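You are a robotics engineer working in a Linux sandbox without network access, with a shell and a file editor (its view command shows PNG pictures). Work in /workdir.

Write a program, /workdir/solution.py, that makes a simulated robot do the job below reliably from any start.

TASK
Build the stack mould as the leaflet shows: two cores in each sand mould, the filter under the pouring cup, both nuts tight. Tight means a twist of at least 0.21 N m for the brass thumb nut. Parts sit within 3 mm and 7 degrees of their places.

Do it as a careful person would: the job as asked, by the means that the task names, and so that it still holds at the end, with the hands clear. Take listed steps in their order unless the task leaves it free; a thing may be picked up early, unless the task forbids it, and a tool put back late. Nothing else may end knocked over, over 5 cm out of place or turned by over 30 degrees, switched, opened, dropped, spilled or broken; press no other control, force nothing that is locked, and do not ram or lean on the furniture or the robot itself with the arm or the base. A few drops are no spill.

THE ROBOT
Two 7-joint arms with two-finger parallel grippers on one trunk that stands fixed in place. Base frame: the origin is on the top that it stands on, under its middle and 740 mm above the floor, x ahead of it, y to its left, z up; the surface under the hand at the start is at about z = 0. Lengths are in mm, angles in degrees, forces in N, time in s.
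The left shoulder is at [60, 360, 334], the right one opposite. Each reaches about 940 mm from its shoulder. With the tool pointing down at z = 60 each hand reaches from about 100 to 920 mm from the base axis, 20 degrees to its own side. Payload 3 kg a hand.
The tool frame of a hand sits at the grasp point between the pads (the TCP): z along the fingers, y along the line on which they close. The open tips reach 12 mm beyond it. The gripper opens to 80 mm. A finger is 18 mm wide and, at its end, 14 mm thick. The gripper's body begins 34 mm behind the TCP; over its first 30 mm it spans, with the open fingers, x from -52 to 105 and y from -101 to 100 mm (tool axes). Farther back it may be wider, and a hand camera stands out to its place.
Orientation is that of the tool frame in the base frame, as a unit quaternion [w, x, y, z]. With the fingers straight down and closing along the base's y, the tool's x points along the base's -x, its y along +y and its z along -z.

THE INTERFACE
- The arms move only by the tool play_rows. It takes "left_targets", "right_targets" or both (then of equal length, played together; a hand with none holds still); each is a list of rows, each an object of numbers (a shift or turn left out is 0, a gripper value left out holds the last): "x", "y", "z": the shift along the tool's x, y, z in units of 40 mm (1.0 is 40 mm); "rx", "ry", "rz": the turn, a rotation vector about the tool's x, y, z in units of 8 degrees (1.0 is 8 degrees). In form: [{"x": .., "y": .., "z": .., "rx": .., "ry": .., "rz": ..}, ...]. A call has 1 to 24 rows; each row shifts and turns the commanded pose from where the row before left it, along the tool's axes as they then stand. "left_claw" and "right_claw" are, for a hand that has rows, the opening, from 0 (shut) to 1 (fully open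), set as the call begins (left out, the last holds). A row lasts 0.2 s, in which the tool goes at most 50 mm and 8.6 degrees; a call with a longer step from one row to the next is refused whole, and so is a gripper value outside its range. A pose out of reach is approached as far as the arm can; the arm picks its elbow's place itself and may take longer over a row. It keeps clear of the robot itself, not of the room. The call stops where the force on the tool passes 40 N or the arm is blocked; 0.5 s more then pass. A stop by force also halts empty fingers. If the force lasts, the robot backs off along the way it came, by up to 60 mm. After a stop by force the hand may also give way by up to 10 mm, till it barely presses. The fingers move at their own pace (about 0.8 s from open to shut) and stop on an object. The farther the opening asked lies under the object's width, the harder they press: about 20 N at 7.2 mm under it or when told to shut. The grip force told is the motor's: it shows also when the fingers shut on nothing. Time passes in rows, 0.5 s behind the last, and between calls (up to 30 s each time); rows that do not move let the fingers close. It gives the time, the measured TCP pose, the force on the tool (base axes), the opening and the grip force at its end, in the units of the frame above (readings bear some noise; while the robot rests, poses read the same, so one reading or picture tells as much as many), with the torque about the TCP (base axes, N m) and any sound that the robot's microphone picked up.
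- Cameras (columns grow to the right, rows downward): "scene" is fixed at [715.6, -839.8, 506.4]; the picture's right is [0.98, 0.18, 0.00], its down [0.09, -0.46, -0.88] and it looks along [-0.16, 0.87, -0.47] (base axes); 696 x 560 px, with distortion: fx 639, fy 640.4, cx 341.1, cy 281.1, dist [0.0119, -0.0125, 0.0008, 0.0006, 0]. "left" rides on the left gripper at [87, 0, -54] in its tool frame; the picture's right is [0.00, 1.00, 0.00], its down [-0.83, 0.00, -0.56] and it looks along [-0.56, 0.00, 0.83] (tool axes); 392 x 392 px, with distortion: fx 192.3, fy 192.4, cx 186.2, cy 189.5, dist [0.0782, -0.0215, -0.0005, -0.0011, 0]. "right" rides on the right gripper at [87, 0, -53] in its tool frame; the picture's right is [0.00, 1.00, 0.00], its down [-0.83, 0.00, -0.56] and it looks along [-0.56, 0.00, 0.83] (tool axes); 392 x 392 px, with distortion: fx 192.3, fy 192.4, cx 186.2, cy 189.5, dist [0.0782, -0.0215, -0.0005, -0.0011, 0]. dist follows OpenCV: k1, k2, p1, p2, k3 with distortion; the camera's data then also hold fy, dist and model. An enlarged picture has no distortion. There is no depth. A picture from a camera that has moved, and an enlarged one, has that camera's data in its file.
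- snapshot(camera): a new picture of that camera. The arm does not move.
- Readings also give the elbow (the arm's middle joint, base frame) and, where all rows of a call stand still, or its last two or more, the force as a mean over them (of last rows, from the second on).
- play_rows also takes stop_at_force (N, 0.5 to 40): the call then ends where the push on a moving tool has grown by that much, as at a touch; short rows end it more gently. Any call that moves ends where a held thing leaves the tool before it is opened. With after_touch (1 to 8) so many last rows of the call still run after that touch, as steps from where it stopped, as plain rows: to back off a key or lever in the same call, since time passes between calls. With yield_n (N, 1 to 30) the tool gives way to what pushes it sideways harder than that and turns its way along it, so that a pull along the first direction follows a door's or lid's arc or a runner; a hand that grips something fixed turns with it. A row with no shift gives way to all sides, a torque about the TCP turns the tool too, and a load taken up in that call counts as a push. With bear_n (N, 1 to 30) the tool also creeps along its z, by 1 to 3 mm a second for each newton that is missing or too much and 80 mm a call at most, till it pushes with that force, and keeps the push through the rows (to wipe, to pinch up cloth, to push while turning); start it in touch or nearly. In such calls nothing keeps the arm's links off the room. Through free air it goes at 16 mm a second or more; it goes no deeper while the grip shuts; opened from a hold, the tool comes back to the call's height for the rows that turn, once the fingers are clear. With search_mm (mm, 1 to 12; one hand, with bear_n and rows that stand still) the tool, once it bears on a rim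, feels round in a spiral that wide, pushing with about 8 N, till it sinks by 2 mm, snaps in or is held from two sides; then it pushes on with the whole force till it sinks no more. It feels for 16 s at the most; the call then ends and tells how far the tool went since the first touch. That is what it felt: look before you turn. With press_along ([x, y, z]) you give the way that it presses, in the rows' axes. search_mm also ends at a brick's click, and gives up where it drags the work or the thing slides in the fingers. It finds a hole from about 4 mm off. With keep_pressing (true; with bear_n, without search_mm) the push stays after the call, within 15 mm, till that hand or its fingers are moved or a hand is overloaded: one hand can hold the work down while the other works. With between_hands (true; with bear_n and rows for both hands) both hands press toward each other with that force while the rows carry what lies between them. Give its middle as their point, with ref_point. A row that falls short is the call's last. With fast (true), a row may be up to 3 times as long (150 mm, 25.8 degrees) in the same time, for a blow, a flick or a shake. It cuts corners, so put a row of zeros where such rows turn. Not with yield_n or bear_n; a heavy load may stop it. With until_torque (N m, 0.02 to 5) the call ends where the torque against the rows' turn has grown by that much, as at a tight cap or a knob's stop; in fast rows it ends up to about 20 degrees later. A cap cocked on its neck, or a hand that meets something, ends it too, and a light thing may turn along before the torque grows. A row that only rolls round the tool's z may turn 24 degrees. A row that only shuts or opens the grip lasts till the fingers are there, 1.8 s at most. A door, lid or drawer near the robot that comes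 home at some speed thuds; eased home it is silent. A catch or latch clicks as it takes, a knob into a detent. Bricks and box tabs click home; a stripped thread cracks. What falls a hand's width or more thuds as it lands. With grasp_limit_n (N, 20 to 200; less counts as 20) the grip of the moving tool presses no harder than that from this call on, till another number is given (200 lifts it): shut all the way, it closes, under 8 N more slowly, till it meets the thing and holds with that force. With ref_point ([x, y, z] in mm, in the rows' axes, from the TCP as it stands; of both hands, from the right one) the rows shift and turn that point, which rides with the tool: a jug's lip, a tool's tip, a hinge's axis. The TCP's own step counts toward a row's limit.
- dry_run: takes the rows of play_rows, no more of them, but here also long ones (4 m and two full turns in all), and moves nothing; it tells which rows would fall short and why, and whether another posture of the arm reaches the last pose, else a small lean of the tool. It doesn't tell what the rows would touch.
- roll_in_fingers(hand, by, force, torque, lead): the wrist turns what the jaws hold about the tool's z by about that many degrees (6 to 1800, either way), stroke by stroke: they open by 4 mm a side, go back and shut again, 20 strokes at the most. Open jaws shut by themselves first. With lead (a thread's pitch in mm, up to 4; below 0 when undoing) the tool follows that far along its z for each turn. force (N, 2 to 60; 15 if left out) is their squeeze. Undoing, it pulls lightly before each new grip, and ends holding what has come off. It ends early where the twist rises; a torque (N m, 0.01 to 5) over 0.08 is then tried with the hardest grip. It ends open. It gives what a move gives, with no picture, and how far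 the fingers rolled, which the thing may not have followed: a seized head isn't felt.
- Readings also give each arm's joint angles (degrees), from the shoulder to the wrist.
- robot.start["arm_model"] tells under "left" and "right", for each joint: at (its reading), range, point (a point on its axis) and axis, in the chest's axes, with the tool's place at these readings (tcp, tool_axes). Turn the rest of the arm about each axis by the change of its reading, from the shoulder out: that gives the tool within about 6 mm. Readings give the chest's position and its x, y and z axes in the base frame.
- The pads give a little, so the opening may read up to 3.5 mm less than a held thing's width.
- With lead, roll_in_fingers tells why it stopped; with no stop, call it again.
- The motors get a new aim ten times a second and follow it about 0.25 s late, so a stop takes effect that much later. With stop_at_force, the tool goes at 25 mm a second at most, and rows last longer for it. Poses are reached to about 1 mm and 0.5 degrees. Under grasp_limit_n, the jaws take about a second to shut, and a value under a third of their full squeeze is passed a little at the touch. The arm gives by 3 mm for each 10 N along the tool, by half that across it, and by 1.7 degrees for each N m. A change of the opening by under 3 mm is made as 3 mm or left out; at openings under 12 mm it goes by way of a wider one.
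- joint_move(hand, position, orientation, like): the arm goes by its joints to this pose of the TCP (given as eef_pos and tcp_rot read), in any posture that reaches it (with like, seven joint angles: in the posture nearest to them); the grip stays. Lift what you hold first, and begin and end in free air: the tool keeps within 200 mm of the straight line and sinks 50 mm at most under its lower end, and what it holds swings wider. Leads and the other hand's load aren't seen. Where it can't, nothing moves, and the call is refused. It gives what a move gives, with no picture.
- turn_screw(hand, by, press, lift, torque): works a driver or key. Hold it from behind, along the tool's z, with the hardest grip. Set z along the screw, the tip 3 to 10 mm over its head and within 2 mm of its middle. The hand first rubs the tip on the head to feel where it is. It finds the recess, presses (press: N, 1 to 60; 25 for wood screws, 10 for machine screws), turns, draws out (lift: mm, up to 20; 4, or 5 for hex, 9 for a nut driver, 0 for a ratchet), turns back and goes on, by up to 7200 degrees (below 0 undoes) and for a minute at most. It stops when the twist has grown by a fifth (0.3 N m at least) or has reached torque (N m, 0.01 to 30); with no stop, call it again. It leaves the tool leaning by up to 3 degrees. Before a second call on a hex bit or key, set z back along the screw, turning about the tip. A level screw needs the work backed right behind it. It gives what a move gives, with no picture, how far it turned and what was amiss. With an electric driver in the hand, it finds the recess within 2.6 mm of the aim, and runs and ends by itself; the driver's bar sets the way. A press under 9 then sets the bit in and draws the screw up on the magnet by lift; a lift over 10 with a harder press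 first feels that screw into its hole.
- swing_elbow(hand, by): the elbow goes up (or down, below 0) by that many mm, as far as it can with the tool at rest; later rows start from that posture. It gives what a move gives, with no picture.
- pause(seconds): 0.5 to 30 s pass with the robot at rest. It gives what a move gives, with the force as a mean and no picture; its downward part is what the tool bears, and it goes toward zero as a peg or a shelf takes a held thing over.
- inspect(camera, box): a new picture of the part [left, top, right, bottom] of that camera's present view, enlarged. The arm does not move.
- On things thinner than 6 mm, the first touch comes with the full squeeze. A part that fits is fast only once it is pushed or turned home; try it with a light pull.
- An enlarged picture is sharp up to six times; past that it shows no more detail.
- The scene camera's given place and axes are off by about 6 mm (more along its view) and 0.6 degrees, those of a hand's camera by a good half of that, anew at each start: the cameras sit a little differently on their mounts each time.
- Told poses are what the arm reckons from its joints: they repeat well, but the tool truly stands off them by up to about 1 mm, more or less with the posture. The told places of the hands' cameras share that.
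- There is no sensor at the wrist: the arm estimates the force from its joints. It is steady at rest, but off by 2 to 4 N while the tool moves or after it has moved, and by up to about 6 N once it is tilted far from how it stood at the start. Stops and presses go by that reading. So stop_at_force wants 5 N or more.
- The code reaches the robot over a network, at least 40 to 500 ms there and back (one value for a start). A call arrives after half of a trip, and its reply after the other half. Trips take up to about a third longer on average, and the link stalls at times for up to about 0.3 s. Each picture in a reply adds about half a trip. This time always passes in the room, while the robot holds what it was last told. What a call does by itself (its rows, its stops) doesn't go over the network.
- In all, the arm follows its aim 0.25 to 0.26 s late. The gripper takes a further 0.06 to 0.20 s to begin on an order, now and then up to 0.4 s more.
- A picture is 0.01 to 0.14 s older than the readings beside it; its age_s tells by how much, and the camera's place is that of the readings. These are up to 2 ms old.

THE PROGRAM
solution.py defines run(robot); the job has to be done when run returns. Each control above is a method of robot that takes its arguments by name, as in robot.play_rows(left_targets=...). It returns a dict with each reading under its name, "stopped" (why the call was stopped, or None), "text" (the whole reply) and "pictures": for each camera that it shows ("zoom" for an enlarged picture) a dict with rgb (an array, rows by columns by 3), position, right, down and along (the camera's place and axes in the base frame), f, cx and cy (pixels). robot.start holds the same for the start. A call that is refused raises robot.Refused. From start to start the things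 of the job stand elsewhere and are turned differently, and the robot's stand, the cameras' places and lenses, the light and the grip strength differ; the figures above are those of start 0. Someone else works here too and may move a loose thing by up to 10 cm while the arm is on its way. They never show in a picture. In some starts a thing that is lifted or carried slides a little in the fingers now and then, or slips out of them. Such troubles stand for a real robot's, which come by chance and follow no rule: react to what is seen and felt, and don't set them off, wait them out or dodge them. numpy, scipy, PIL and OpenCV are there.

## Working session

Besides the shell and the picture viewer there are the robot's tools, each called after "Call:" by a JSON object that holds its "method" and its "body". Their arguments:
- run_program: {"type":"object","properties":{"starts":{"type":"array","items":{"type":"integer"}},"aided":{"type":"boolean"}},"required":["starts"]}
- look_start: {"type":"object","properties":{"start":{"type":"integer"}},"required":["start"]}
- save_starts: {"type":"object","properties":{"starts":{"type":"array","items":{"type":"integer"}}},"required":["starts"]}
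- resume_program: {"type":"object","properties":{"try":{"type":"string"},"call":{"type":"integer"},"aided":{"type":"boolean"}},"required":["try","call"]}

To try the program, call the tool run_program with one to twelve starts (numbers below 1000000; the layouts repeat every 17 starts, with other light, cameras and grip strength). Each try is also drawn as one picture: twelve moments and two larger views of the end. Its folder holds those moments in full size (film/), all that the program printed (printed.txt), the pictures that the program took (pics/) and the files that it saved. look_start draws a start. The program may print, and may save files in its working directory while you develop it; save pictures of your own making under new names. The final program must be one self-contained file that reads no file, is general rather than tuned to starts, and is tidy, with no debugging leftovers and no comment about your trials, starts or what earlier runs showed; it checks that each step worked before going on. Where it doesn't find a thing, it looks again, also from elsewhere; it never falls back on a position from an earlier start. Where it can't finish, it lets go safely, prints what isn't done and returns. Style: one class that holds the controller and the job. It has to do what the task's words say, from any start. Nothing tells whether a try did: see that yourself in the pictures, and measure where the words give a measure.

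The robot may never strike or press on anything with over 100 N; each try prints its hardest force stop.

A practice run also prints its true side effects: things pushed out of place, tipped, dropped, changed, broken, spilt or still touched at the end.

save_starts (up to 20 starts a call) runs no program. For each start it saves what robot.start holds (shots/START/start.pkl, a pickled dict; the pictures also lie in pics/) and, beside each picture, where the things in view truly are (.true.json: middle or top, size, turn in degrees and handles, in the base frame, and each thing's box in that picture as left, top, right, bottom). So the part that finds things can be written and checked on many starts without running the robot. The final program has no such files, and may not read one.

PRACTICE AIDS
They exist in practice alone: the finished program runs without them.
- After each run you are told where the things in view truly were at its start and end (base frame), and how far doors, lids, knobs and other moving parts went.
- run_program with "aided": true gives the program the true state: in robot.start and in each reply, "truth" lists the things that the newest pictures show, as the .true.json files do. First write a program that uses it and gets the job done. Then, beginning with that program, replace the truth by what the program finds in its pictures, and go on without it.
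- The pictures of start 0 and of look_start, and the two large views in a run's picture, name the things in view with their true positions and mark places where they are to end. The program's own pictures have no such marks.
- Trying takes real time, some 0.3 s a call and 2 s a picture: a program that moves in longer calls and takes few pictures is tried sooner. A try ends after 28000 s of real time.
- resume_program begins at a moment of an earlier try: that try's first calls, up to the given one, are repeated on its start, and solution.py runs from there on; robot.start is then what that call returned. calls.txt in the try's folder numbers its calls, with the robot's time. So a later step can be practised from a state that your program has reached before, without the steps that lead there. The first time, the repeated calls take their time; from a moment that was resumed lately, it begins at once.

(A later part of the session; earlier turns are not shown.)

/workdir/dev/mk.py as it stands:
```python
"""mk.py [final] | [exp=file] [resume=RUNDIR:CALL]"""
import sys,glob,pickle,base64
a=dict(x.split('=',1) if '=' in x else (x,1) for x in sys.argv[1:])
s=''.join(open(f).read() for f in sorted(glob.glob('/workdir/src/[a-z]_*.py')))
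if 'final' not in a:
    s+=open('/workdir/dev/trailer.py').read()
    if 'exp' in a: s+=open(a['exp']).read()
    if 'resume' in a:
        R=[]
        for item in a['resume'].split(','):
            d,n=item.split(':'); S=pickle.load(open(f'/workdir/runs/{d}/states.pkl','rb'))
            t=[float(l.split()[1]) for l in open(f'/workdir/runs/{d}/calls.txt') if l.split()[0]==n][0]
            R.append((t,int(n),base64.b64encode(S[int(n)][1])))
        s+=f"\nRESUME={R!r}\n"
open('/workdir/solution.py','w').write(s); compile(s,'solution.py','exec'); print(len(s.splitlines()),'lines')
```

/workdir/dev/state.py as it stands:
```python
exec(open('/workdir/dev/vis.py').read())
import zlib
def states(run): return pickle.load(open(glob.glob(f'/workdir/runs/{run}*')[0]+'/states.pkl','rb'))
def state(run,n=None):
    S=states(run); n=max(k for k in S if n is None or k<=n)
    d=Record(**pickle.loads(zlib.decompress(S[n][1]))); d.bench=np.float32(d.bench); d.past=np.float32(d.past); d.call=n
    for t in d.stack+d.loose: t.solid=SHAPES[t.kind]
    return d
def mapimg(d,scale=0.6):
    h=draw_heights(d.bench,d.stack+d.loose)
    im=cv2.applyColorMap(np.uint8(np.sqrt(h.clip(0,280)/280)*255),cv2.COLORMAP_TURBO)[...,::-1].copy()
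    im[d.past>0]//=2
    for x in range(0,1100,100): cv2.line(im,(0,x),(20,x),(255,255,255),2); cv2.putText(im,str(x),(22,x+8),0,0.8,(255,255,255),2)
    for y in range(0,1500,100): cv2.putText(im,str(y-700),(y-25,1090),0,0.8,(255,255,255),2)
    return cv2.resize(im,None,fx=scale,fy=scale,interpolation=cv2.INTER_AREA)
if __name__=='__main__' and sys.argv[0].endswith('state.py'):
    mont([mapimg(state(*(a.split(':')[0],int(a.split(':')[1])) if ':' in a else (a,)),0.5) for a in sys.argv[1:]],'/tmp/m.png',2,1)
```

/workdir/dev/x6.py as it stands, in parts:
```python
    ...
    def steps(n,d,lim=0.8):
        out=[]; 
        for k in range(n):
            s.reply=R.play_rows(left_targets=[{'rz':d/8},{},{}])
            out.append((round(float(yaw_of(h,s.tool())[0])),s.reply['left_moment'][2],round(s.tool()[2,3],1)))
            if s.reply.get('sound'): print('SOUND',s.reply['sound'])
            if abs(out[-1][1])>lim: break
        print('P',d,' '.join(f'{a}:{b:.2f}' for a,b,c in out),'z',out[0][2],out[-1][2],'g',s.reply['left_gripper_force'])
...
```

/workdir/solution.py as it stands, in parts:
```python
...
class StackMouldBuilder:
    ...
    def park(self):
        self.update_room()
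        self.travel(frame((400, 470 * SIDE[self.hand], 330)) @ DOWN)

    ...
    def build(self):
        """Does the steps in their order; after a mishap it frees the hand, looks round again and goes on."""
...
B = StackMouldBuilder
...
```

```bash
cd /workdir; cat src/d_survey.py
```

```text
# Colours as (log red/green, log blue/green), once the table has been brought to its own entry.
COLOURS = {'table': (-0.22, -0.03), 'board': (0.08, -0.07), 'grey': (-0.02, 0.03), 'white': (9, 9),
           'mould': (0.08, -0.31), 'cover': (0.35, -0.15), 'plate': (-0.17, 0.3), 'nut': (0.23, -0.78), 'cup': (0.6, -0.58)}
LABEL, COVERED = {name: k + 1 for k, name in enumerate(COLOURS)}, 10
LOOKS = {'base': ('grey',), 'mould': ('mould',), 'cover': ('cover',), 'plate': ('plate',), 'core': ('white', 'grey'),
         'filter': ('white', 'grey'), 'collar': ('white', 'grey'), 'nut': ('nut', 'mould'), 'cup': ('cup', 'cover', 'nut', 'mould')}
MAP_CORNER, MAP_SIZE = np.array([0, -700]), (1100, 1500)
LEAFLET_TOP, BIN_RIM, BIN_TOP, PILE_TOP, BOARD_LENGTH = 280, 77, 105, 40, 440


def tint(image):
    """Two colour ratios and the brightness of each pixel, as logarithms."""
    r, g, b = cv2.split(np.log(cv2.GaussianBlur(image, (0, 0), 1) + 8))
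    return np.dstack([r - g, b - g, g])


def colour_cast(views):
    """How far a camera's colours are off, judged by the green table."""
    pixels = np.vstack([tint(v.image)[::4, ::4, :2].reshape(-1, 2) for v in views])
    return np.median(pixels[(pixels[:, 0] < -0.13) & (pixels[:, 0] + pixels[:, 1] < -0.14)], axis=0) - COLOURS['table']


def label(view, cast):
    """The nearest of COLOURS for each pixel, or 0 on the gripper; greys that outshine the ground count as white."""
    t = tint(view.image)
    labels = 1 + np.argmin([(t[..., 0] - cast[0] - a) ** 2 + (t[..., 1] - cast[1] - b) ** 2 for a, b in COLOURS.values()], axis=0)
    board, grey = labels == LABEL['board'], labels == LABEL['grey']
    if board.any():
        labels[board & (t[..., 0] < np.median(t[board, 0]) - 0.04)] = LABEL['grey']
    ground = np.r_[t[labels == LABEL['table'], 2], t[board, 2] + 0.45, np.median(t[..., 2])]
    labels[(grey | board) & (t[..., 2] > np.median(ground) + 0.15)] = LABEL['white']
    return np.uint8(labels) * (1 - silhouette(view.gripper, view))


def silhouette(thing, view):
    """The pixels that a thing covers in a view."""
    mask = np.zeros(view.image.shape[:2], np.uint8)
    for hull in thing.solid.hulls:
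        pixels, depth = project(view, carry(thing.pose, hull))
        if (depth > 5).sum() > 2:
            cv2.fillConvexPoly(mask, np.int32(16 * cv2.convexHull(np.float32(pixels[depth > 5]))), 1, shift=4)
    return mask


def cut_out(view, thing, size=80):
    """A small square view round a thing, whose image tells which pixels have that thing's colours."""
    pixel, depth = project(view, middle(thing))
    scale = size * depth / view.f / (2.6 * thing.solid.extent + 20)
    warp = np.c_[scale * np.eye(2), size / 2 - scale * pixel]
    labels = cv2.warpAffine(view.labels, warp, (size, size), flags=cv2.INTER_NEAREST)
    mask = ndimage.binary_fill_holes(np.isin(labels, [LABEL[name] for name in LOOKS[thing.kind]]))
    return Record(**{**vars(view), 'f': view.f * scale, 'centre': (view.centre - pixel) * scale + size / 2,
                     'image': np.float32(np.where(labels > 0, mask, 0.5))})


def likeness(thing, cut, play=0):
    """How well a thing's colours fill its silhouette and end there, and the best shift of up to play pixels."""
    inside = silhouette(thing, cut)
    round_it = cv2.dilate(inside, disc(3)) - inside
    template = np.float32(inside / max(inside.sum(), 1) - round_it / max(round_it.sum(), 1))
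    _, score, _, where = cv2.minMaxLoc(cv2.matchTemplate(np.pad(cut.image, play), template, cv2.TM_CCORR))
    return score, np.array(where) - play


def showing(thing, views):
    """Those of the views that have a thing in the picture, the fullest first."""
    def share(view):
        pixels, depth = project(view, corners(thing))
        return np.mean((np.abs(pixels - len(view.image) / 2) < len(view.image) / 2).all(axis=1) & (depth > 30))

    return sorted((view for view in views if share(view) > (0.2 if thing.kind in LONG else 0.6)), key=share, reverse=True)


def axis_turns():
    """Turns that point the z axis all round, about 20 degrees apart; the first leaves it upright."""
    return [turn(np.radians(tip) * np.array([np.cos(a), np.sin(a), 0])) for tip in range(0, 181, 18)
            for a in np.linspace(0, 2 * np.pi, max(1, round(18 * np.sin(np.radians(tip)))), endpoint=False)]


def recognise(kind, place, views, level, others):
    """The best pose for a round part near a place, as a thing with its score: first by colour, then by edges.

    It is taken to stand on the level, on either end; without one, it is tried at all angles and at any height.
    """
    def centred(axes):
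        return part(kind, frame(place, axes) @ frame((0, 0, -HEIGHT[kind] / 2)))

    def matched(axes):
        guess, weights = centred(axes), np.array([1e-4, 1e-4, 0.01 if loose else 100])
        matrix, vector = np.diag(weights), weights * (place + [0, 0, 0 if loose else level - underside(guess)])
        for cut in cuts:
            score, shift = likeness(guess, cut, 12)
            camera = camera_of(cut)
            ray = unit(camera[:3, :3] @ [*(project(cut, place)[0] + shift - cut.centre), cut.f])
            across = max(score, 0) ** 2 * (np.eye(3) - np.outer(ray, ray))
            matrix, vector, guess.score = matrix + across, vector + across @ camera[:3, 3], guess.score + score
        guess.pose[:3, 3] += np.linalg.solve(matrix, vector) - place
        return guess

    loose, cuts = level is None, [cut_out(view, centred(np.eye(3))) for view in views]
    turns = [axes for axes in axis_turns() if (kind not in SYMMETRIC or axes[2, 2] > -0.01) and (loose or abs(axes[2, 2]) > 0.99)]
    guesses = sorted(map(matched, turns), key=lambda g: -g.score)[:5]
    for guess in guesses:
        support = fit(guess, views, (12, 12, 12, 3, 3, 3) if loose else (0, 0, 0, 3, 3, 0.2), 2.5, others)
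        guess.score = (np.mean(support) + np.mean([likeness(guess, cut)[0] for cut in cuts])) / 2 - 0.05 * loose
    return max(guesses, key=lambda g: g.score)


def from_above(views, z, known=()):
    """Lays the views' labels on the level z, as a map of 1 mm cells; where a known thing shows, it is COVERED."""
    out = np.zeros(MAP_SIZE, np.uint8)
    for view in views:
        labels = view.labels.copy()
        labels[cv2.dilate(sum((silhouette(thing, view) for thing in known), 0 * labels), disc(2)) > 0] = COVERED
        cells = np.array([[0, 1, MAP_CORNER[0]], [1, 0, MAP_CORNER[1]], [0, 0, z], [0, 0, 1]])
        lens = np.array([[view.f, 0, view.centre[0]], [0, view.f, view.centre[1]], [0, 0, 1]])
        cv2.warpPerspective(labels, lens @ inv(camera_of(view))[:3] @ cells, MAP_SIZE[::-1], out,
                            cv2.INTER_NEAREST | cv2.WARP_INVERSE_MAP, cv2.BORDER_TRANSPARENT)
    return out


def disc(radius):
    return cv2.getStructuringElement(cv2.MORPH_ELLIPSE, (2 * radius + 1,) * 2)


def opened(mask, radius):
    return cv2.morphologyEx(np.uint8(mask), cv2.MORPH_OPEN, disc(radius)) > 0


def rectangles(mask, length, width):
    """Poses on the level 0 at which a rectangle of this size fills a map's mask and little lies round it."""
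    coarse = cv2.resize(np.float32(mask), None, fx=0.2, fy=0.2, interpolation=cv2.INTER_AREA)
    x, y = 5 * np.mgrid[-29:30, -29:30]
    yaws, scores = np.arange(0, 180, 5), []
    for a in np.radians(yaws):
        beyond = np.maximum(np.abs(x * np.cos(a) + y * np.sin(a)) - length / 2, np.abs(y * np.cos(a) - x * np.sin(a)) - width / 2)
        inside, round_it = beyond < -1, (beyond > 3) & (beyond < 18)
        scores.append(cv2.filter2D(coarse, -1, np.float32(inside / inside.sum() - round_it / round_it.sum())))
    best = np.max(scores, axis=0)
    peaks = np.argwhere((best == ndimage.maximum_filter(best, 9)) & (best > 0.4))
    return [frame((*(MAP_CORNER + 5 * p + 2), 0)) @ spin(yaws[np.argmax([s[tuple(p)] for s in scores])]) for p in peaks]


def spots(mask, ground, smallest, largest):
    """Middles of the patches of a map's mask that have about the right area and lie on the ground."""
    count, patches, stats, middles = cv2.connectedComponentsWithStats(np.uint8(mask))
    for k in range(1, count):
        left, top, w, h, area = stats[k]
        if smallest < area < largest and max(w, h) < 2.2 * np.sqrt(largest):
            window = np.s_[max(top - 12, 0):top + h + 12, max(left - 12, 0):left + w + 12]
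            if ground[window][patches[window] != k].mean() > 0.35:
                yield MAP_CORNER + middles[k][::-1]


def past_table(stations):
    """Map of how far each cell lies past the table's far edge, which is the longest edge of all that is green."""
    green = opened(np.any([from_above(views, 0) == LABEL['table'] for views in stations], axis=0), 5)
    patches = ndimage.label(cv2.dilate(np.uint8(green), np.ones((61, 61))))[0]
    green &= patches == np.bincount(patches[green]).argmax()
    outline = cv2.approxPolyDP(cv2.convexHull(np.int32(np.argwhere(green))), 4, True)[:, 0]
    outward = (np.roll(outline, -1, axis=0) - outline) @ [[0, -1], [1, 0]]
    edge = np.argmax(norm(outward, axis=1) * (unit(outward)[:, 0] > 0.3))
    return (np.moveaxis(np.indices(MAP_SIZE), 0, 2) - outline[edge]) @ unit(outward[edge])


def draw_heights(heights, things):
    """Raises a map of heights to the tops of things."""
    hulls = [carry(thing.pose, hull) for thing in things for hull in thing.solid.hulls]
    tops = np.zeros_like(heights)
    for hull in sorted(hulls, key=lambda h: h[:, 2].max()):
        outline = cv2.convexHull(np.float32(hull[:, :2] - MAP_CORNER))[:, 0, ::-1]
        cv2.fillConvexPoly(tops, np.int32(16 * outline), hull[:, 2].max(), shift=4)
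    return np.maximum(heights, tops)


def height_at(heights, points):
    cells = np.clip(np.int32(np.asarray(points)[..., :2] - MAP_CORNER + 0.5), 0, np.array(MAP_SIZE) - 1)
    return heights[cells[..., 0], cells[..., 1]]


def footprint(things):
    return draw_heights(np.zeros(MAP_SIZE, np.float32), things) > 0


def bounding_box(mask):
    """The smallest rectangle round a map's mask, as a mask."""
    outline = cv2.boxPoints(cv2.minAreaRect(cv2.findNonZero(np.uint8(mask))))
    return cv2.fillConvexPoly(np.zeros(MAP_SIZE, np.uint8), np.int32(16 * outline), 1, shift=4) > 0


def bench_heights(stations, past, long_parts):
    """Map of the height of all that is no part: the boards under the long parts, the bin, the shirts and the leaflet."""
    maps = [from_above(views, 0, long_parts) for views in stations]
    has = {name: np.any([m == k for m in maps], axis=0) for name, k in LABEL.items()}
    heights = np.zeros(MAP_SIZE, np.float32)
    brown = opened(np.any([from_above(views, BOARD_TOP) == LABEL['board'] for views in stations], axis=0) & (past < 0), 4)
    under = footprint([t for t in long_parts if t.kind != 'base'])
    patches = ndimage.label(cv2.dilate(np.uint8(brown | under), disc(3)))[0]
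    for k in np.unique(patches[under]):
        board = brown & (patches == k)
        if board.sum() > 10000 and max(cv2.minAreaRect(cv2.findNonZero(np.uint8(board)))[1]) < BOARD_LENGTH:
            heights[bounding_box(board)] = BOARD_TOP
    other = np.any([(m > 0) & (m != COVERED) for m in maps], axis=0) & ~opened(has['table'], 2) & (heights == 0) & ~under & (past < 0)
    patches, count = ndimage.label(opened(other, 32))
    for patch in (patches == k + 1 for k in range(count)):
        patch |= (cv2.dilate(np.uint8(patch), disc(14)) > 0) & bounding_box(patch) & other
        if (has['nut'] | has['cup'])[patch].mean() < 0.1:
            behind_foot = np.cumsum(patch[::-1], axis=0)[::-1][patch]
            heights[patch] = np.minimum(60 + 2.1 * behind_foot, LEAFLET_TOP)
        else:
            whole = cv2.fillConvexPoly(np.uint8(patch), cv2.convexHull(cv2.findNonZero(np.uint8(patch))), 1)
            top = PILE_TOP if has['nut'][patch].mean() > 0.75 else BIN_TOP
            heights = np.maximum(heights, whole * np.minimum(BIN_RIM + 0.6 * cv2.distanceTransform(whole, cv2.DIST_L2, 3), top))
    return draw_heights(heights, [part('stands', t.pose) for t in long_parts if t.kind == 'plate' and t.pose[2, 3] > BOARD_TOP + 5])


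def along_sight(views, place, level, z):
    """The point at height z that the views from one station show where a place on a level would be."""
    eye = camera_of(views[0])[:3, 3]
    return eye + (np.r_[place[:2], level] - eye) * (eye[2] - z) / (eye[2] - level)


def long_sightings(kinds, views, zone, known):
    """What looks like a long part of these kinds in the views from one station, as things with rough poses."""
    seen = from_above(views, 20, known)
    for kind in kinds:
        foot, top = {'base': (0, 15), 'mould': (10, 30), 'cover': (10, 28), 'plate': (20, 26)}[kind]
        for pose in rectangles((seen == LABEL[LOOKS[kind][0]]) & zone, *2 * SHAPES[kind].boxes[0, [1, 3]]):
            yield part(kind, frame((*along_sight(views, pose[:, 3], 20, top)[:2], foot), pose[:3, :3]))


def round_sightings(views, zone, known, floor):
    """What looks like a round part on a floor in the views from one station, as (the kinds it may be, its middle)."""
    seen = from_above(views, floor + 10, [t for t in known if floor == BOARD_TOP or t.kind not in LONG])
    has = {name: (seen == k) & zone for name, k in LABEL.items()}
    ground, neutral = has['table'] | has['board'] | (seen == COVERED) | (floor > BOARD_TOP), has['grey'] | has['white']
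    white = cv2.morphologyEx(np.uint8(has['white']), cv2.MORPH_CLOSE, disc(4))
    for kinds, mask, smallest, largest in ((('cup',), opened(has['cup'], 1), 700, 5000), (('nut',), opened(has['nut'], 2), 200, 1200),
                                           (SYMMETRIC, opened(white, 4), 90, 1200), (SYMMETRIC, opened(neutral, 5), 150, 1400)):
        for place in spots(mask, ground, smallest, largest):
            yield kinds, along_sight(views, place, floor + 10, floor - 3 + 0.55 * HEIGHT[kinds[0]])


def vacant(thing, others):
    """Whether a thing does not stand in the place of one of the others."""
    points = carry(thing.pose, [(x, 0, HEIGHT[thing.kind] / 2) for x in ((-60, 0, 60) if thing.kind in LONG else (0,))])
    return all(distance(t.solid, carry(inv(t.pose), points)).min() > 4
               and (t.kind in LONG or norm(middle(thing) - middle(t)) > 0.6 * t.solid.extent) for t in others)


def sure(thing):
    """Whether a far view is enough to go by for a thing."""
    if thing.kind in LONG:
        return thing.score > 0.55
    return lean(thing.pose) < 0.1 and thing.score > (0.56 if thing.kind in SYMMETRIC else 0.45)


def find_long_parts(stations, zone, known):
    """The loose long parts, besides the known things, that the views from several stations bear out."""
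    screens = [t for t in known if t.kind != 'base']
    guesses = [thing for views in stations for thing in long_sightings(LONG[1:], views, zone, screens)]
    for thing in guesses:
        seen = showing(thing, sum(stations, []))
        fit(thing, seen, (0, 0, 5, 8, 8, 0), 9)
        thing.score = np.mean(sorted(fit(thing, seen, (6, 6, 3, 4, 4, 4.2), 4))[-2:] or 0)
    found = []
    for thing in sorted(guesses, key=lambda t: -t.score):
        if thing.score > 0.2 and vacant(thing, known + found):
            found.append(thing)
    return found


def locate(thing, views, others):
    """The best pose for a long part near its rough one; unless that fits well, it is tried propped up on something."""
    tries = []
    for rise, tip, roll in ((0, 0, 0), (10, 0, 0), (-10, 0, 0), (24, 0, 0), (12, 9, 0), (12, -9, 0), (10, 0, 25), (10, 0, -25)):
        tries.append(part(thing.kind, raised(thing.pose, rise) @ pitch(tip) @ rolled(roll)))
        fit(tries[-1], views, (4, 3, 10, 10, 10, 4), 13, others)
        tries[-1].score = np.mean(fit(tries[-1], views, (5, 5, 3, 3, 3, 3), 4, others))
        if tries[-1].score > 0.62:
            break
    return max(tries, key=lambda t: t.score)


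def fit_camera(slab, views, others):
    """Fits a long part along with the correction of the views' camera mount, from several first guesses at both."""
    tries = []
    for x, y in product((0, -7, 7), repeat=2):
        found = part(slab.kind, frame((x, y, 0)) @ slab.pose)
        views[0].correction[:] = frame(carry(DOWN, (x, y, 0)))
        for span in (13, 7):
            found.score = fit(found, views, (3, 3, 5, 5, 5, 5), span, others, calibrate=True).mean()
        tries.append((found.score, found.pose, views[0].correction.copy()))
    _, slab.pose, views[0].correction[:] = max(tries, key=lambda t: t[0])


def identify(kinds, place, views, ground, others=(), enough=0.62):
    """The likeliest round part of these kinds near a place; tipped poses are tried unless a standing one scores enough."""
    levels = {0, BOARD_TOP} if place[2] < 60 else set()
    if height_at(ground, place) > BOARD_TOP or not levels:
        levels.add(height_at(ground, place))
    standing = [recognise(kind, place, views, level, others) for kind in kinds for level in levels]
    for thing in standing:
        ring = middle(thing) + [(5, 0, 0), (-5, 0, 0), (0, 5, 0), (0, -5, 0)]
        thing.score -= min(abs(height_at(ground, ring) - underside(thing)).min(), 10) / 40
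    best = max(standing, key=lambda t: t.score)
    if best.score > enough:
        return best
    tipped = [recognise(kind, place, views, None, others) for kind in kinds]
    for thing in tipped:
        thing.score -= np.clip(height_at(ground, corners(thing)).min(initial=BOARD_TOP) - underside(thing) - 2, 0, 5) / 20
    return max([best] + tipped, key=lambda t: t.score)


def find_round_parts(stations, zone, floor, ground, known):
    """The round parts on a floor, besides the known things, that the views from several stations bear out."""
    found, tried = [], []
    for kinds, place in [guess for views in stations for guess in round_sightings(views, zone, known, floor)]:
        guess = part(kinds[0], frame(place - (0, 0, HEIGHT[kinds[0]] / 2)))
        if not vacant(guess, known + found) or any(norm(place - p) < 4 for p in tried):
            continue
        tried.append(place)
        seen = [view for views in stations for view in showing(guess, views)[:1]]
        if seen:
            thing = identify(kinds, place, sorted(seen, key=lambda v: norm(camera_of(v)[:3, 3] - place))[:3], ground)
            if thing.score > 0.36 and vacant(thing, known + found):
                found.append(thing)
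    return found
```

```bash
cd /workdir; for r in 128 133 130; do echo == $r; grep "STEP\|Trying\|SURVEY\|PLAN" runs/039_start$r/printed.txt | cut -c1-210 | (if [ $r = 130 ]; then head -14; else tail -28; fi); done
```

```text
== 128
Trying again: no cover is found that can be gripped
  SURVEY missing [] t 1206.7
STEP 13 cover 0 call 686 t 1207 real 2098
Trying again: no cover is found that can be gripped
  SURVEY missing [] t 1256.7
STEP 13 cover 0 call 717 t 1257 real 2184
Trying again: no cover is found that can be gripped
  SURVEY missing [] t 1375.1
STEP 13 cover 0 call 771 t 1375 real 2344
Trying again: no cover is found that can be gripped
  SURVEY missing [] t 1409.0
STEP 13 cover 0 call 802 t 1409 real 2417
Trying again: no cover is found that can be gripped
  SURVEY missing [] t 1453.0
STEP 13 cover 0 call 833 t 1453 real 2499
Trying again: no cover is found that can be gripped
  SURVEY missing [] t 1545.0
STEP 13 cover 0 call 876 t 1545 real 2630
Trying again: no cover is found that can be gripped
  SURVEY missing [] t 1613.5
STEP 13 cover 0 call 918 t 1614 real 2740
Trying again: no cover is found that can be gripped
  SURVEY missing [] t 1692.2
STEP 13 cover 0 call 960 t 1692 real 2863
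Trying again: no cover is found that can be gripped
  SURVEY missing [] t 1792.2
STEP 13 cover 0 call 1014 t 1792 real 3046
Trying again: no cover is found that can be gripped
== 133
Trying again: no core is found that can be gripped
  SURVEY missing ['core'] t 1418.8
STEP 12 core 37 call 775 t 1419 real 2301
Trying again: no core is found that can be gripped
  SURVEY missing ['core'] t 1521.5
STEP 12 core 37 call 829 t 1522 real 2457
Trying again: no core is found that can be gripped
  SURVEY missing ['core'] t 1607.2
STEP 12 core 37 call 872 t 1607 real 2607
Trying again: no core is found that can be gripped
  SURVEY missing ['core'] t 1695.0
STEP 12 core 37 call 915 t 1695 real 2738
Trying again: no core is found that can be gripped
  SURVEY missing ['core'] t 1776.0
STEP 12 core 37 call 960 t 1776 real 2878
Trying again: no core is found that can be gripped
  SURVEY missing ['core'] t 1945.6
STEP 12 core 37 call 1051 t 1946 real 3157
Trying again: no core is found that can be gripped
  SURVEY missing ['core'] t 2019.0
STEP 12 core 37 call 1090 t 2019 real 3274
Trying again: no core is found that can be gripped
  SURVEY missing ['core'] t 2125.0
STEP 12 core 37 call 1144 t 2125 real 3442
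Trying again: no core is found that can be gripped
  SURVEY missing ['core'] t 2252.4
STEP 12 core 37 call 1218 t 2252 real 3615
Trying again: no core is found that can be gripped
== 130
  SURVEY missing [] t 191.5
STEP 1 mould 0 call 112 t 192 real 403
  PLAN 0.2s mould [464.7 331.8  24. ] yaw 0.0 lean 1.4 s0.84 left final True w58 c4.4 [456.7 333.2  39.5] tw 49 tilt -0 roll -11 -> [490.8 206.5  46.5] tw 61 tilt 0 roll -12
STEP 2 core -37 call 142 t 237 real 481
  PLAN 1.7s core [634.1 -72.3  22. ] yaw 0.0 lean 0.0 s0.82 left final True w16 c2.6 [635.  -73.1  39.4] tw 40 tilt 14 roll -0 -> [463.2 205.7  60.4] tw 26 tilt 14 roll 0
STEP 3 core 37 call 162 t 265 real 533
  PLAN 1.3s core [ 649.1 -122.8   21.9] yaw 0.0 lean 0.0 s0.81 right final True w16 c6.3 [ 648.1 -122.    39.2] tw 77 tilt 14 roll 0 -> [535.3 201.   60.3] tw 112 tilt 14 roll 0
STEP 4 mould 0 call 183 t 298 real 590
  PLAN 0.2s mould [465.  -52.5  24.5] yaw 0.1 lean 0.0 s0.75 left final True w58 c4.8 [457.  -50.7  40. ] tw 91 tilt -0 roll -12 -> [490.5 207.8  73.6] tw 60 tilt 0 roll -12
STEP 5 core -37 call 214 t 345 real 672
  PLAN 1.0s core [ 507.2 -201.    22. ] yaw 0.0 lean 0.0 s0.62 left final True w16 c7.1 [ 507.6 -201.5   38.5] tw 54 tilt 7 roll 0 -> [461.9 206.6  87.6] tw 38 tilt 7 roll 0
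STEP 6 core 37 call 236 t 376 real 726
  PLAN 1.4s core [ 648.5 -220.8   22. ] yaw -0.0 lean 0.0 s0.57 right final True w16 c5.8 [ 647.7 -219.9   39.3] tw 74 tilt 14 roll -0 -> [534.7 203.1  88.3] tw 40 tilt 14 roll 0
STEP 7 mould 0 call 258 t 411 real 786
```

```bash
cd /workdir; cat dev/t_haul.py
```

```text
exec(open('/workdir/dev/state.py').read().split("if __name__")[0])
np.set_printoptions(suppress=True,precision=1,linewidth=200)
d=state('039_start128',612); t=[t for t in d.loose if t.kind=='cover'][0]; print(desc(t))
room=widened(draw_heights(d.bench,[x for x in d.stack+d.loose if x is not t]))
for hand in SIDE:
    t0=time.time(); print(hand,len(list(sliding_plans(hand,t,room,[]))))
    for p in sorted(hauling_plans(hand,t,room,d.past,[]),key=lambda p:p.cost)[:6]:
        print(hand,f'{p.cost:.1f}',p.pick[:3,3],p.pick[2,:3].round(2),'->',desc(part('cover',p.path[-1]@t.pose)))
    print(time.time()-t0)
```

```bash
cd /workdir; cat > dev/x40.py <<'EOF'

def experiment(s):
    n=s.robot.n
    if n==0: return s.build()
    global TRIES
    TRIES=6
    s.steps=s.steps[:1]
    s.park=lambda:None if not s.steps else B.park(s)
    if n==654:
        globals()['hauling_plans']=lambda *a:iter(())
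    if n==142:
        count=[0]; old=B.plan; oldplans=B.plans
        def plans(thing,goal,resort):
            if count[0]<=2 and resort<3: return iter(())
            return oldplans(s,thing,goal,resort)
        def plan(step):
            count[0]+=1
            return old(s,step)
        s.plans=plans; s.plan=plan
    s.build()
EOF
python dev/mk.py exp=dev/x40.py resume=039_start128:612,039_start128:654,039_start133:524,039_start130:142; grep "STEP" runs/039_start128/printed.txt | sed -n 13,20p; grep "STEP" runs/039_start133/printed.txt | sed -n 12,18p; rm -rf dev/src_040; cp -r src dev/src_040; ls -la solution.py
```

```text
1870 lines
STEP 12 core 37 call 405 t 733 real 1293
STEP 12 core 37 call 420 t 764 real 1341
STEP 13 cover 0 call 443 t 805 real 1403
STEP 13 cover 0 call 519 t 934 real 1611
STEP 13 cover 0 call 529 t 948 real 1636
STEP 13 cover 0 call 612 t 1092 real 1892
STEP 13 cover 0 call 654 t 1170 real 2016
STEP 13 cover 0 call 686 t 1207 real 2098
STEP 12 core 37 call 472 t 854 real 1414
STEP 12 core 37 call 524 t 947 real 1567
STEP 12 core 37 call 579 t 1047 real 1728
STEP 12 core 37 call 630 t 1149 real 1891
STEP 12 core 37 call 692 t 1265 real 2074
STEP 12 core 37 call 775 t 1419 real 2301
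STEP 12 core 37 call 829 t 1522 real 2457
-rw-r--r-- 1 agent agent 859923 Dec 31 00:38 solution.py
```

Call:
{"method": "resume_program", "body": {"try": "039_start128", "call": 612, "aided": true}}

```text
start 128: the program ran to its end; ended at 1347 s after 141 calls; force stops 0; side effects: none; picture: runs/040_start128/film.png
truly, at the start (base frame, mm): mould stack base middle [463.0, 124.0, 97.0], turned 157.0 degrees; sand mould middle [203.0, -172.0, 24.0], turned 135.0 degrees; white core middle [252.0, -328.0, 12.0], turned -10.0 degrees; white core middle [269.0, -275.0, 22.0], turned 139.0 degrees; sand mould middle [265.0, -110.0, 24.0], turned 135.0 degrees; white core middle [174.0, -254.0, 8.0], turned -44.0 degrees; white core middle [364.0, -209.0, 22.0], turned 144.0 degrees; sand mould middle [327.0, -47.0, 24.0], turned 135.0 degrees; white core middle [309.0, -330.0, 22.0], turned 102.0 degrees; white core middle [439.0, -228.0, 22.0], turned 79.0 degrees; sand mould middle [599.0, 224.0, 24.0], turned 135.0 degrees; white core middle [397.0, -313.0, 8.0], turned 57.0 degrees; white core middle [486.0, -162.0, 22.0], turned 101.0 degrees; brown cover mould middle [661.0, 286.0, 22.0], turned 135.0 degrees; foam filter middle [682.0, 124.0, 19.0], turned 45.0 degrees; blue clamp plate middle [723.0, 348.0, 24.0], turned 135.0 degrees
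truly, at the end (base frame, mm): mould stack base middle [463.0, 124.0, 97.0], turned 157.0 degrees; sand mould middle [463.0, 123.0, 115.0], turned 157.0 degrees; sand mould middle [463.0, 124.0, 87.0], turned 156.0 degrees; sand mould middle [463.0, 123.0, 59.0], turned 156.0 degrees; sand mould middle [462.0, 124.0, 31.0], turned 157.0 degrees; brown cover mould middle [463.0, 124.0, 141.0], turned 157.0 degrees; foam filter middle [683.0, 124.0, 19.0], turned 45.0 degrees; blue clamp plate middle [724.0, 349.0, 24.0], turned 135.0 degrees; spacer collar middle [783.0, 229.0, 16.0], turned 45.0 degrees; spacer collar middle [791.0, 365.0, 6.0], turned -52.0 degrees; pouring cup middle [753.0, 152.0, 36.0], turned 45.0 degrees; brass thumb nut middle [823.0, 189.0, 18.0], turned 45.0 degrees; brass thumb nut middle [891.0, 216.0, 18.0], turned 133.0 degrees; stack mould leaflet middle [180.0, 229.0, 133.0], turned 43.0 degrees; mould clamp board middle [701.0, 248.0, 10.0], turned 45.0 degrees; sand mould board middle [304.0, -149.0, 5.0], turned 45.0 degrees
                                                                                                                                                                                                                                                                                                                                                                                                                                                                                                                                                                                                                                                                                                                                                                                                                                                                                                                                                                                                                                                                                                                                                                                                                                                                                                                                                                       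                                                                                                                                                                                                                                                                                                                                                                                                                                                                                                                                                                                                                                                                                                                                                                                                                                                                                                                                                                                                                                                                                                                                                                                     END t 1346.0 real 1724 left 0 surveys 4
```

Call:
{"method": "resume_program", "body": {"try": "039_start130", "call": 142, "aided": true}}

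```text
start 130: the program ran to its end; ended at 377 s after 71 calls; force stops 0; side effects: none; picture: runs/041_start130/film.png
truly, at the start (base frame, mm): mould stack base middle [499.0, 204.0, 97.0], turned 176.0 degrees; sand mould middle [436.0, -279.0, 24.0], turned 82.0 degrees; white core middle [507.0, -201.0, 22.0], turned -77.0 degrees; white core middle [648.0, -221.0, 22.0], turned 14.0 degrees; sand mould middle [465.0, -140.0, 24.0], turned 180.0 degrees; white core middle [638.0, -273.0, 22.0], turned 156.0 degrees; white core middle [562.0, -236.0, 22.0], turned -78.0 degrees; sand mould middle [465.0, -52.0, 24.0], turned 180.0 degrees; white core middle [634.0, -73.0, 22.0], turned 108.0 degrees; white core middle [649.0, -123.0, 22.0], turned -55.0 degrees; sand mould middle [465.0, 332.0, 24.0], turned 180.0 degrees; white core middle [628.0, 22.0, 8.0], turned -178.0 degrees; white core middle [690.0, -222.0, 12.0], turned -80.0 degrees; brown cover mould middle [465.0, 420.0, 22.0], turned 180.0 degrees; foam filter middle [595.0, 320.0, 19.0], turned 90.0 degrees; blue clamp plate middle [465.0, 508.0, 24.0], turned 180.0 degrees
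truly, at the end (base frame, mm): mould stack base middle [499.0, 204.0, 97.0], turned 176.0 degrees; sand mould middle [436.0, -279.0, 24.0], turned 82.0 degrees; white core middle [507.0, -201.0, 22.0], turned -77.0 degrees; white core middle [648.0, -221.0, 22.0], turned 14.0 degrees; sand mould middle [465.0, -140.0, 24.0], turned 180.0 degrees; white core middle [638.0, -273.0, 22.0], turned 155.0 degrees; white core middle [562.0, -236.0, 22.0], turned -78.0 degrees; sand mould middle [465.0, -52.0, 24.0], turned 180.0 degrees; white core middle [462.0, 207.0, 43.0], turned 110.0 degrees; white core middle [649.0, -123.0, 22.0], turned -55.0 degrees; sand mould middle [499.0, 204.0, 31.0], turned 176.0 degrees; white core middle [633.0, 25.0, 8.0], turned -177.0 degrees; white core middle [690.0, -222.0, 12.0], turned -80.0 degrees; brown cover mould middle [465.0, 420.0, 22.0], turned -180.0 degrees; foam filter middle [595.0, 320.0, 19.0], turned 90.0 degrees; blue clamp plate middle [465.0, 508.0, 24.0], turned -180.0 degrees
                                                                                                                                                                                                                                                                                                                                                                                                                                                                                                                                                                                                                                                                                                                                                                                                                                                                                                                                                                                                                                                                                                                                                                                                                                                                                                                                                                                                   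                                                                                                                                                                                                                                                                                                                                                                                                                                                                                                                                                                                                                                                                                                                                                                                                                                                                                                                                                                                                                                                                                                                                                           END t 377.1 real 434 left 0 surveys 1
```

Call:
{"method": "resume_program", "body": {"try": "039_start133", "call": 524, "aided": true}}

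```text
start 133: the program ran to its end; ended at 1501 s after 349 calls; force stops 0; side effects: none; picture: runs/042_start133/film.png
truly, at the start (base frame, mm): mould stack base middle [506.0, 23.0, 97.0], turned -71.0 degrees; sand mould middle [203.0, -172.0, 24.0], turned 135.0 degrees; white core middle [205.0, -253.0, 12.0], turned -145.0 degrees; white core middle [329.0, -210.0, 22.0], turned 86.0 degrees; sand mould middle [265.0, -110.0, 24.0], turned 135.0 degrees; white core middle [149.0, -216.0, 8.0], turned -45.0 degrees; white core middle [281.0, -257.0, 22.0], turned 82.0 degrees; sand mould middle [327.0, -47.0, 24.0], turned 135.0 degrees; white core middle [459.0, -196.0, 22.0], turned -44.0 degrees; white core middle [415.0, -217.0, 22.0], turned 45.0 degrees; sand mould middle [590.0, 231.0, 24.0], turned 135.0 degrees; white core middle [442.0, -250.0, 12.0], turned -155.0 degrees; white core middle [359.0, -334.0, 12.0], turned -21.0 degrees; brown cover mould middle [652.0, 294.0, 22.0], turned 135.0 degrees; foam filter middle [659.0, 99.0, 19.0], turned 153.0 degrees; blue clamp plate middle [713.0, 356.0, 24.0], turned 135.0 degrees
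truly, at the end (base frame, mm): mould stack base middle [506.0, 23.0, 97.0], turned -71.0 degrees; sand mould middle [506.0, 22.0, 115.0], turned 109.0 degrees; white core middle [518.0, -13.0, 127.0], turned -96.0 degrees; sand mould middle [506.0, 23.0, 87.0], turned 109.0 degrees; white core middle [121.0, -274.0, 8.0], turned -30.0 degrees; sand mould middle [507.0, 23.0, 31.0], turned 109.0 degrees; sand mould middle [506.0, 23.0, 59.0], turned 109.0 degrees; brown cover mould middle [652.0, 294.0, 22.0], turned 135.0 degrees; foam filter middle [659.0, 99.0, 19.0], turned 153.0 degrees; blue clamp plate middle [713.0, 356.0, 24.0], turned 135.0 degrees; spacer collar middle [822.0, 209.0, 16.0], turned 68.0 degrees; spacer collar middle [816.0, 279.0, 16.0], turned 45.0 degrees; pouring cup middle [783.0, 131.0, 36.0], turned 130.0 degrees; brass thumb nut middle [715.0, 176.0, 18.0], turned 80.0 degrees; brass thumb nut middle [862.0, 256.0, 18.0], turned 99.0 degrees; stack mould leaflet middle [336.0, 370.0, 133.0], turned 40.0 degrees
                                                                                                                                                                                                                                                                                                                                                                                                                                                                                                                                                                                                                                                                                                                                                                                                                                                                                                                                                                                                                                                                                                                                                                                                                                                                                                                                                                                       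                                                                                                                                                                                                                                                                                                                                                                                                                                                                                                                                                                                                                                                                                                                                                                                                                                                                                                                                                                                                                                                                                                                                                                     END t 1500.5 real 1827 left 1 surveys 7
```

```bash
ls /workdir/runs | tail -5
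```

```text
039_start132
039_start133
040_start128
041_start130
042_start133
```

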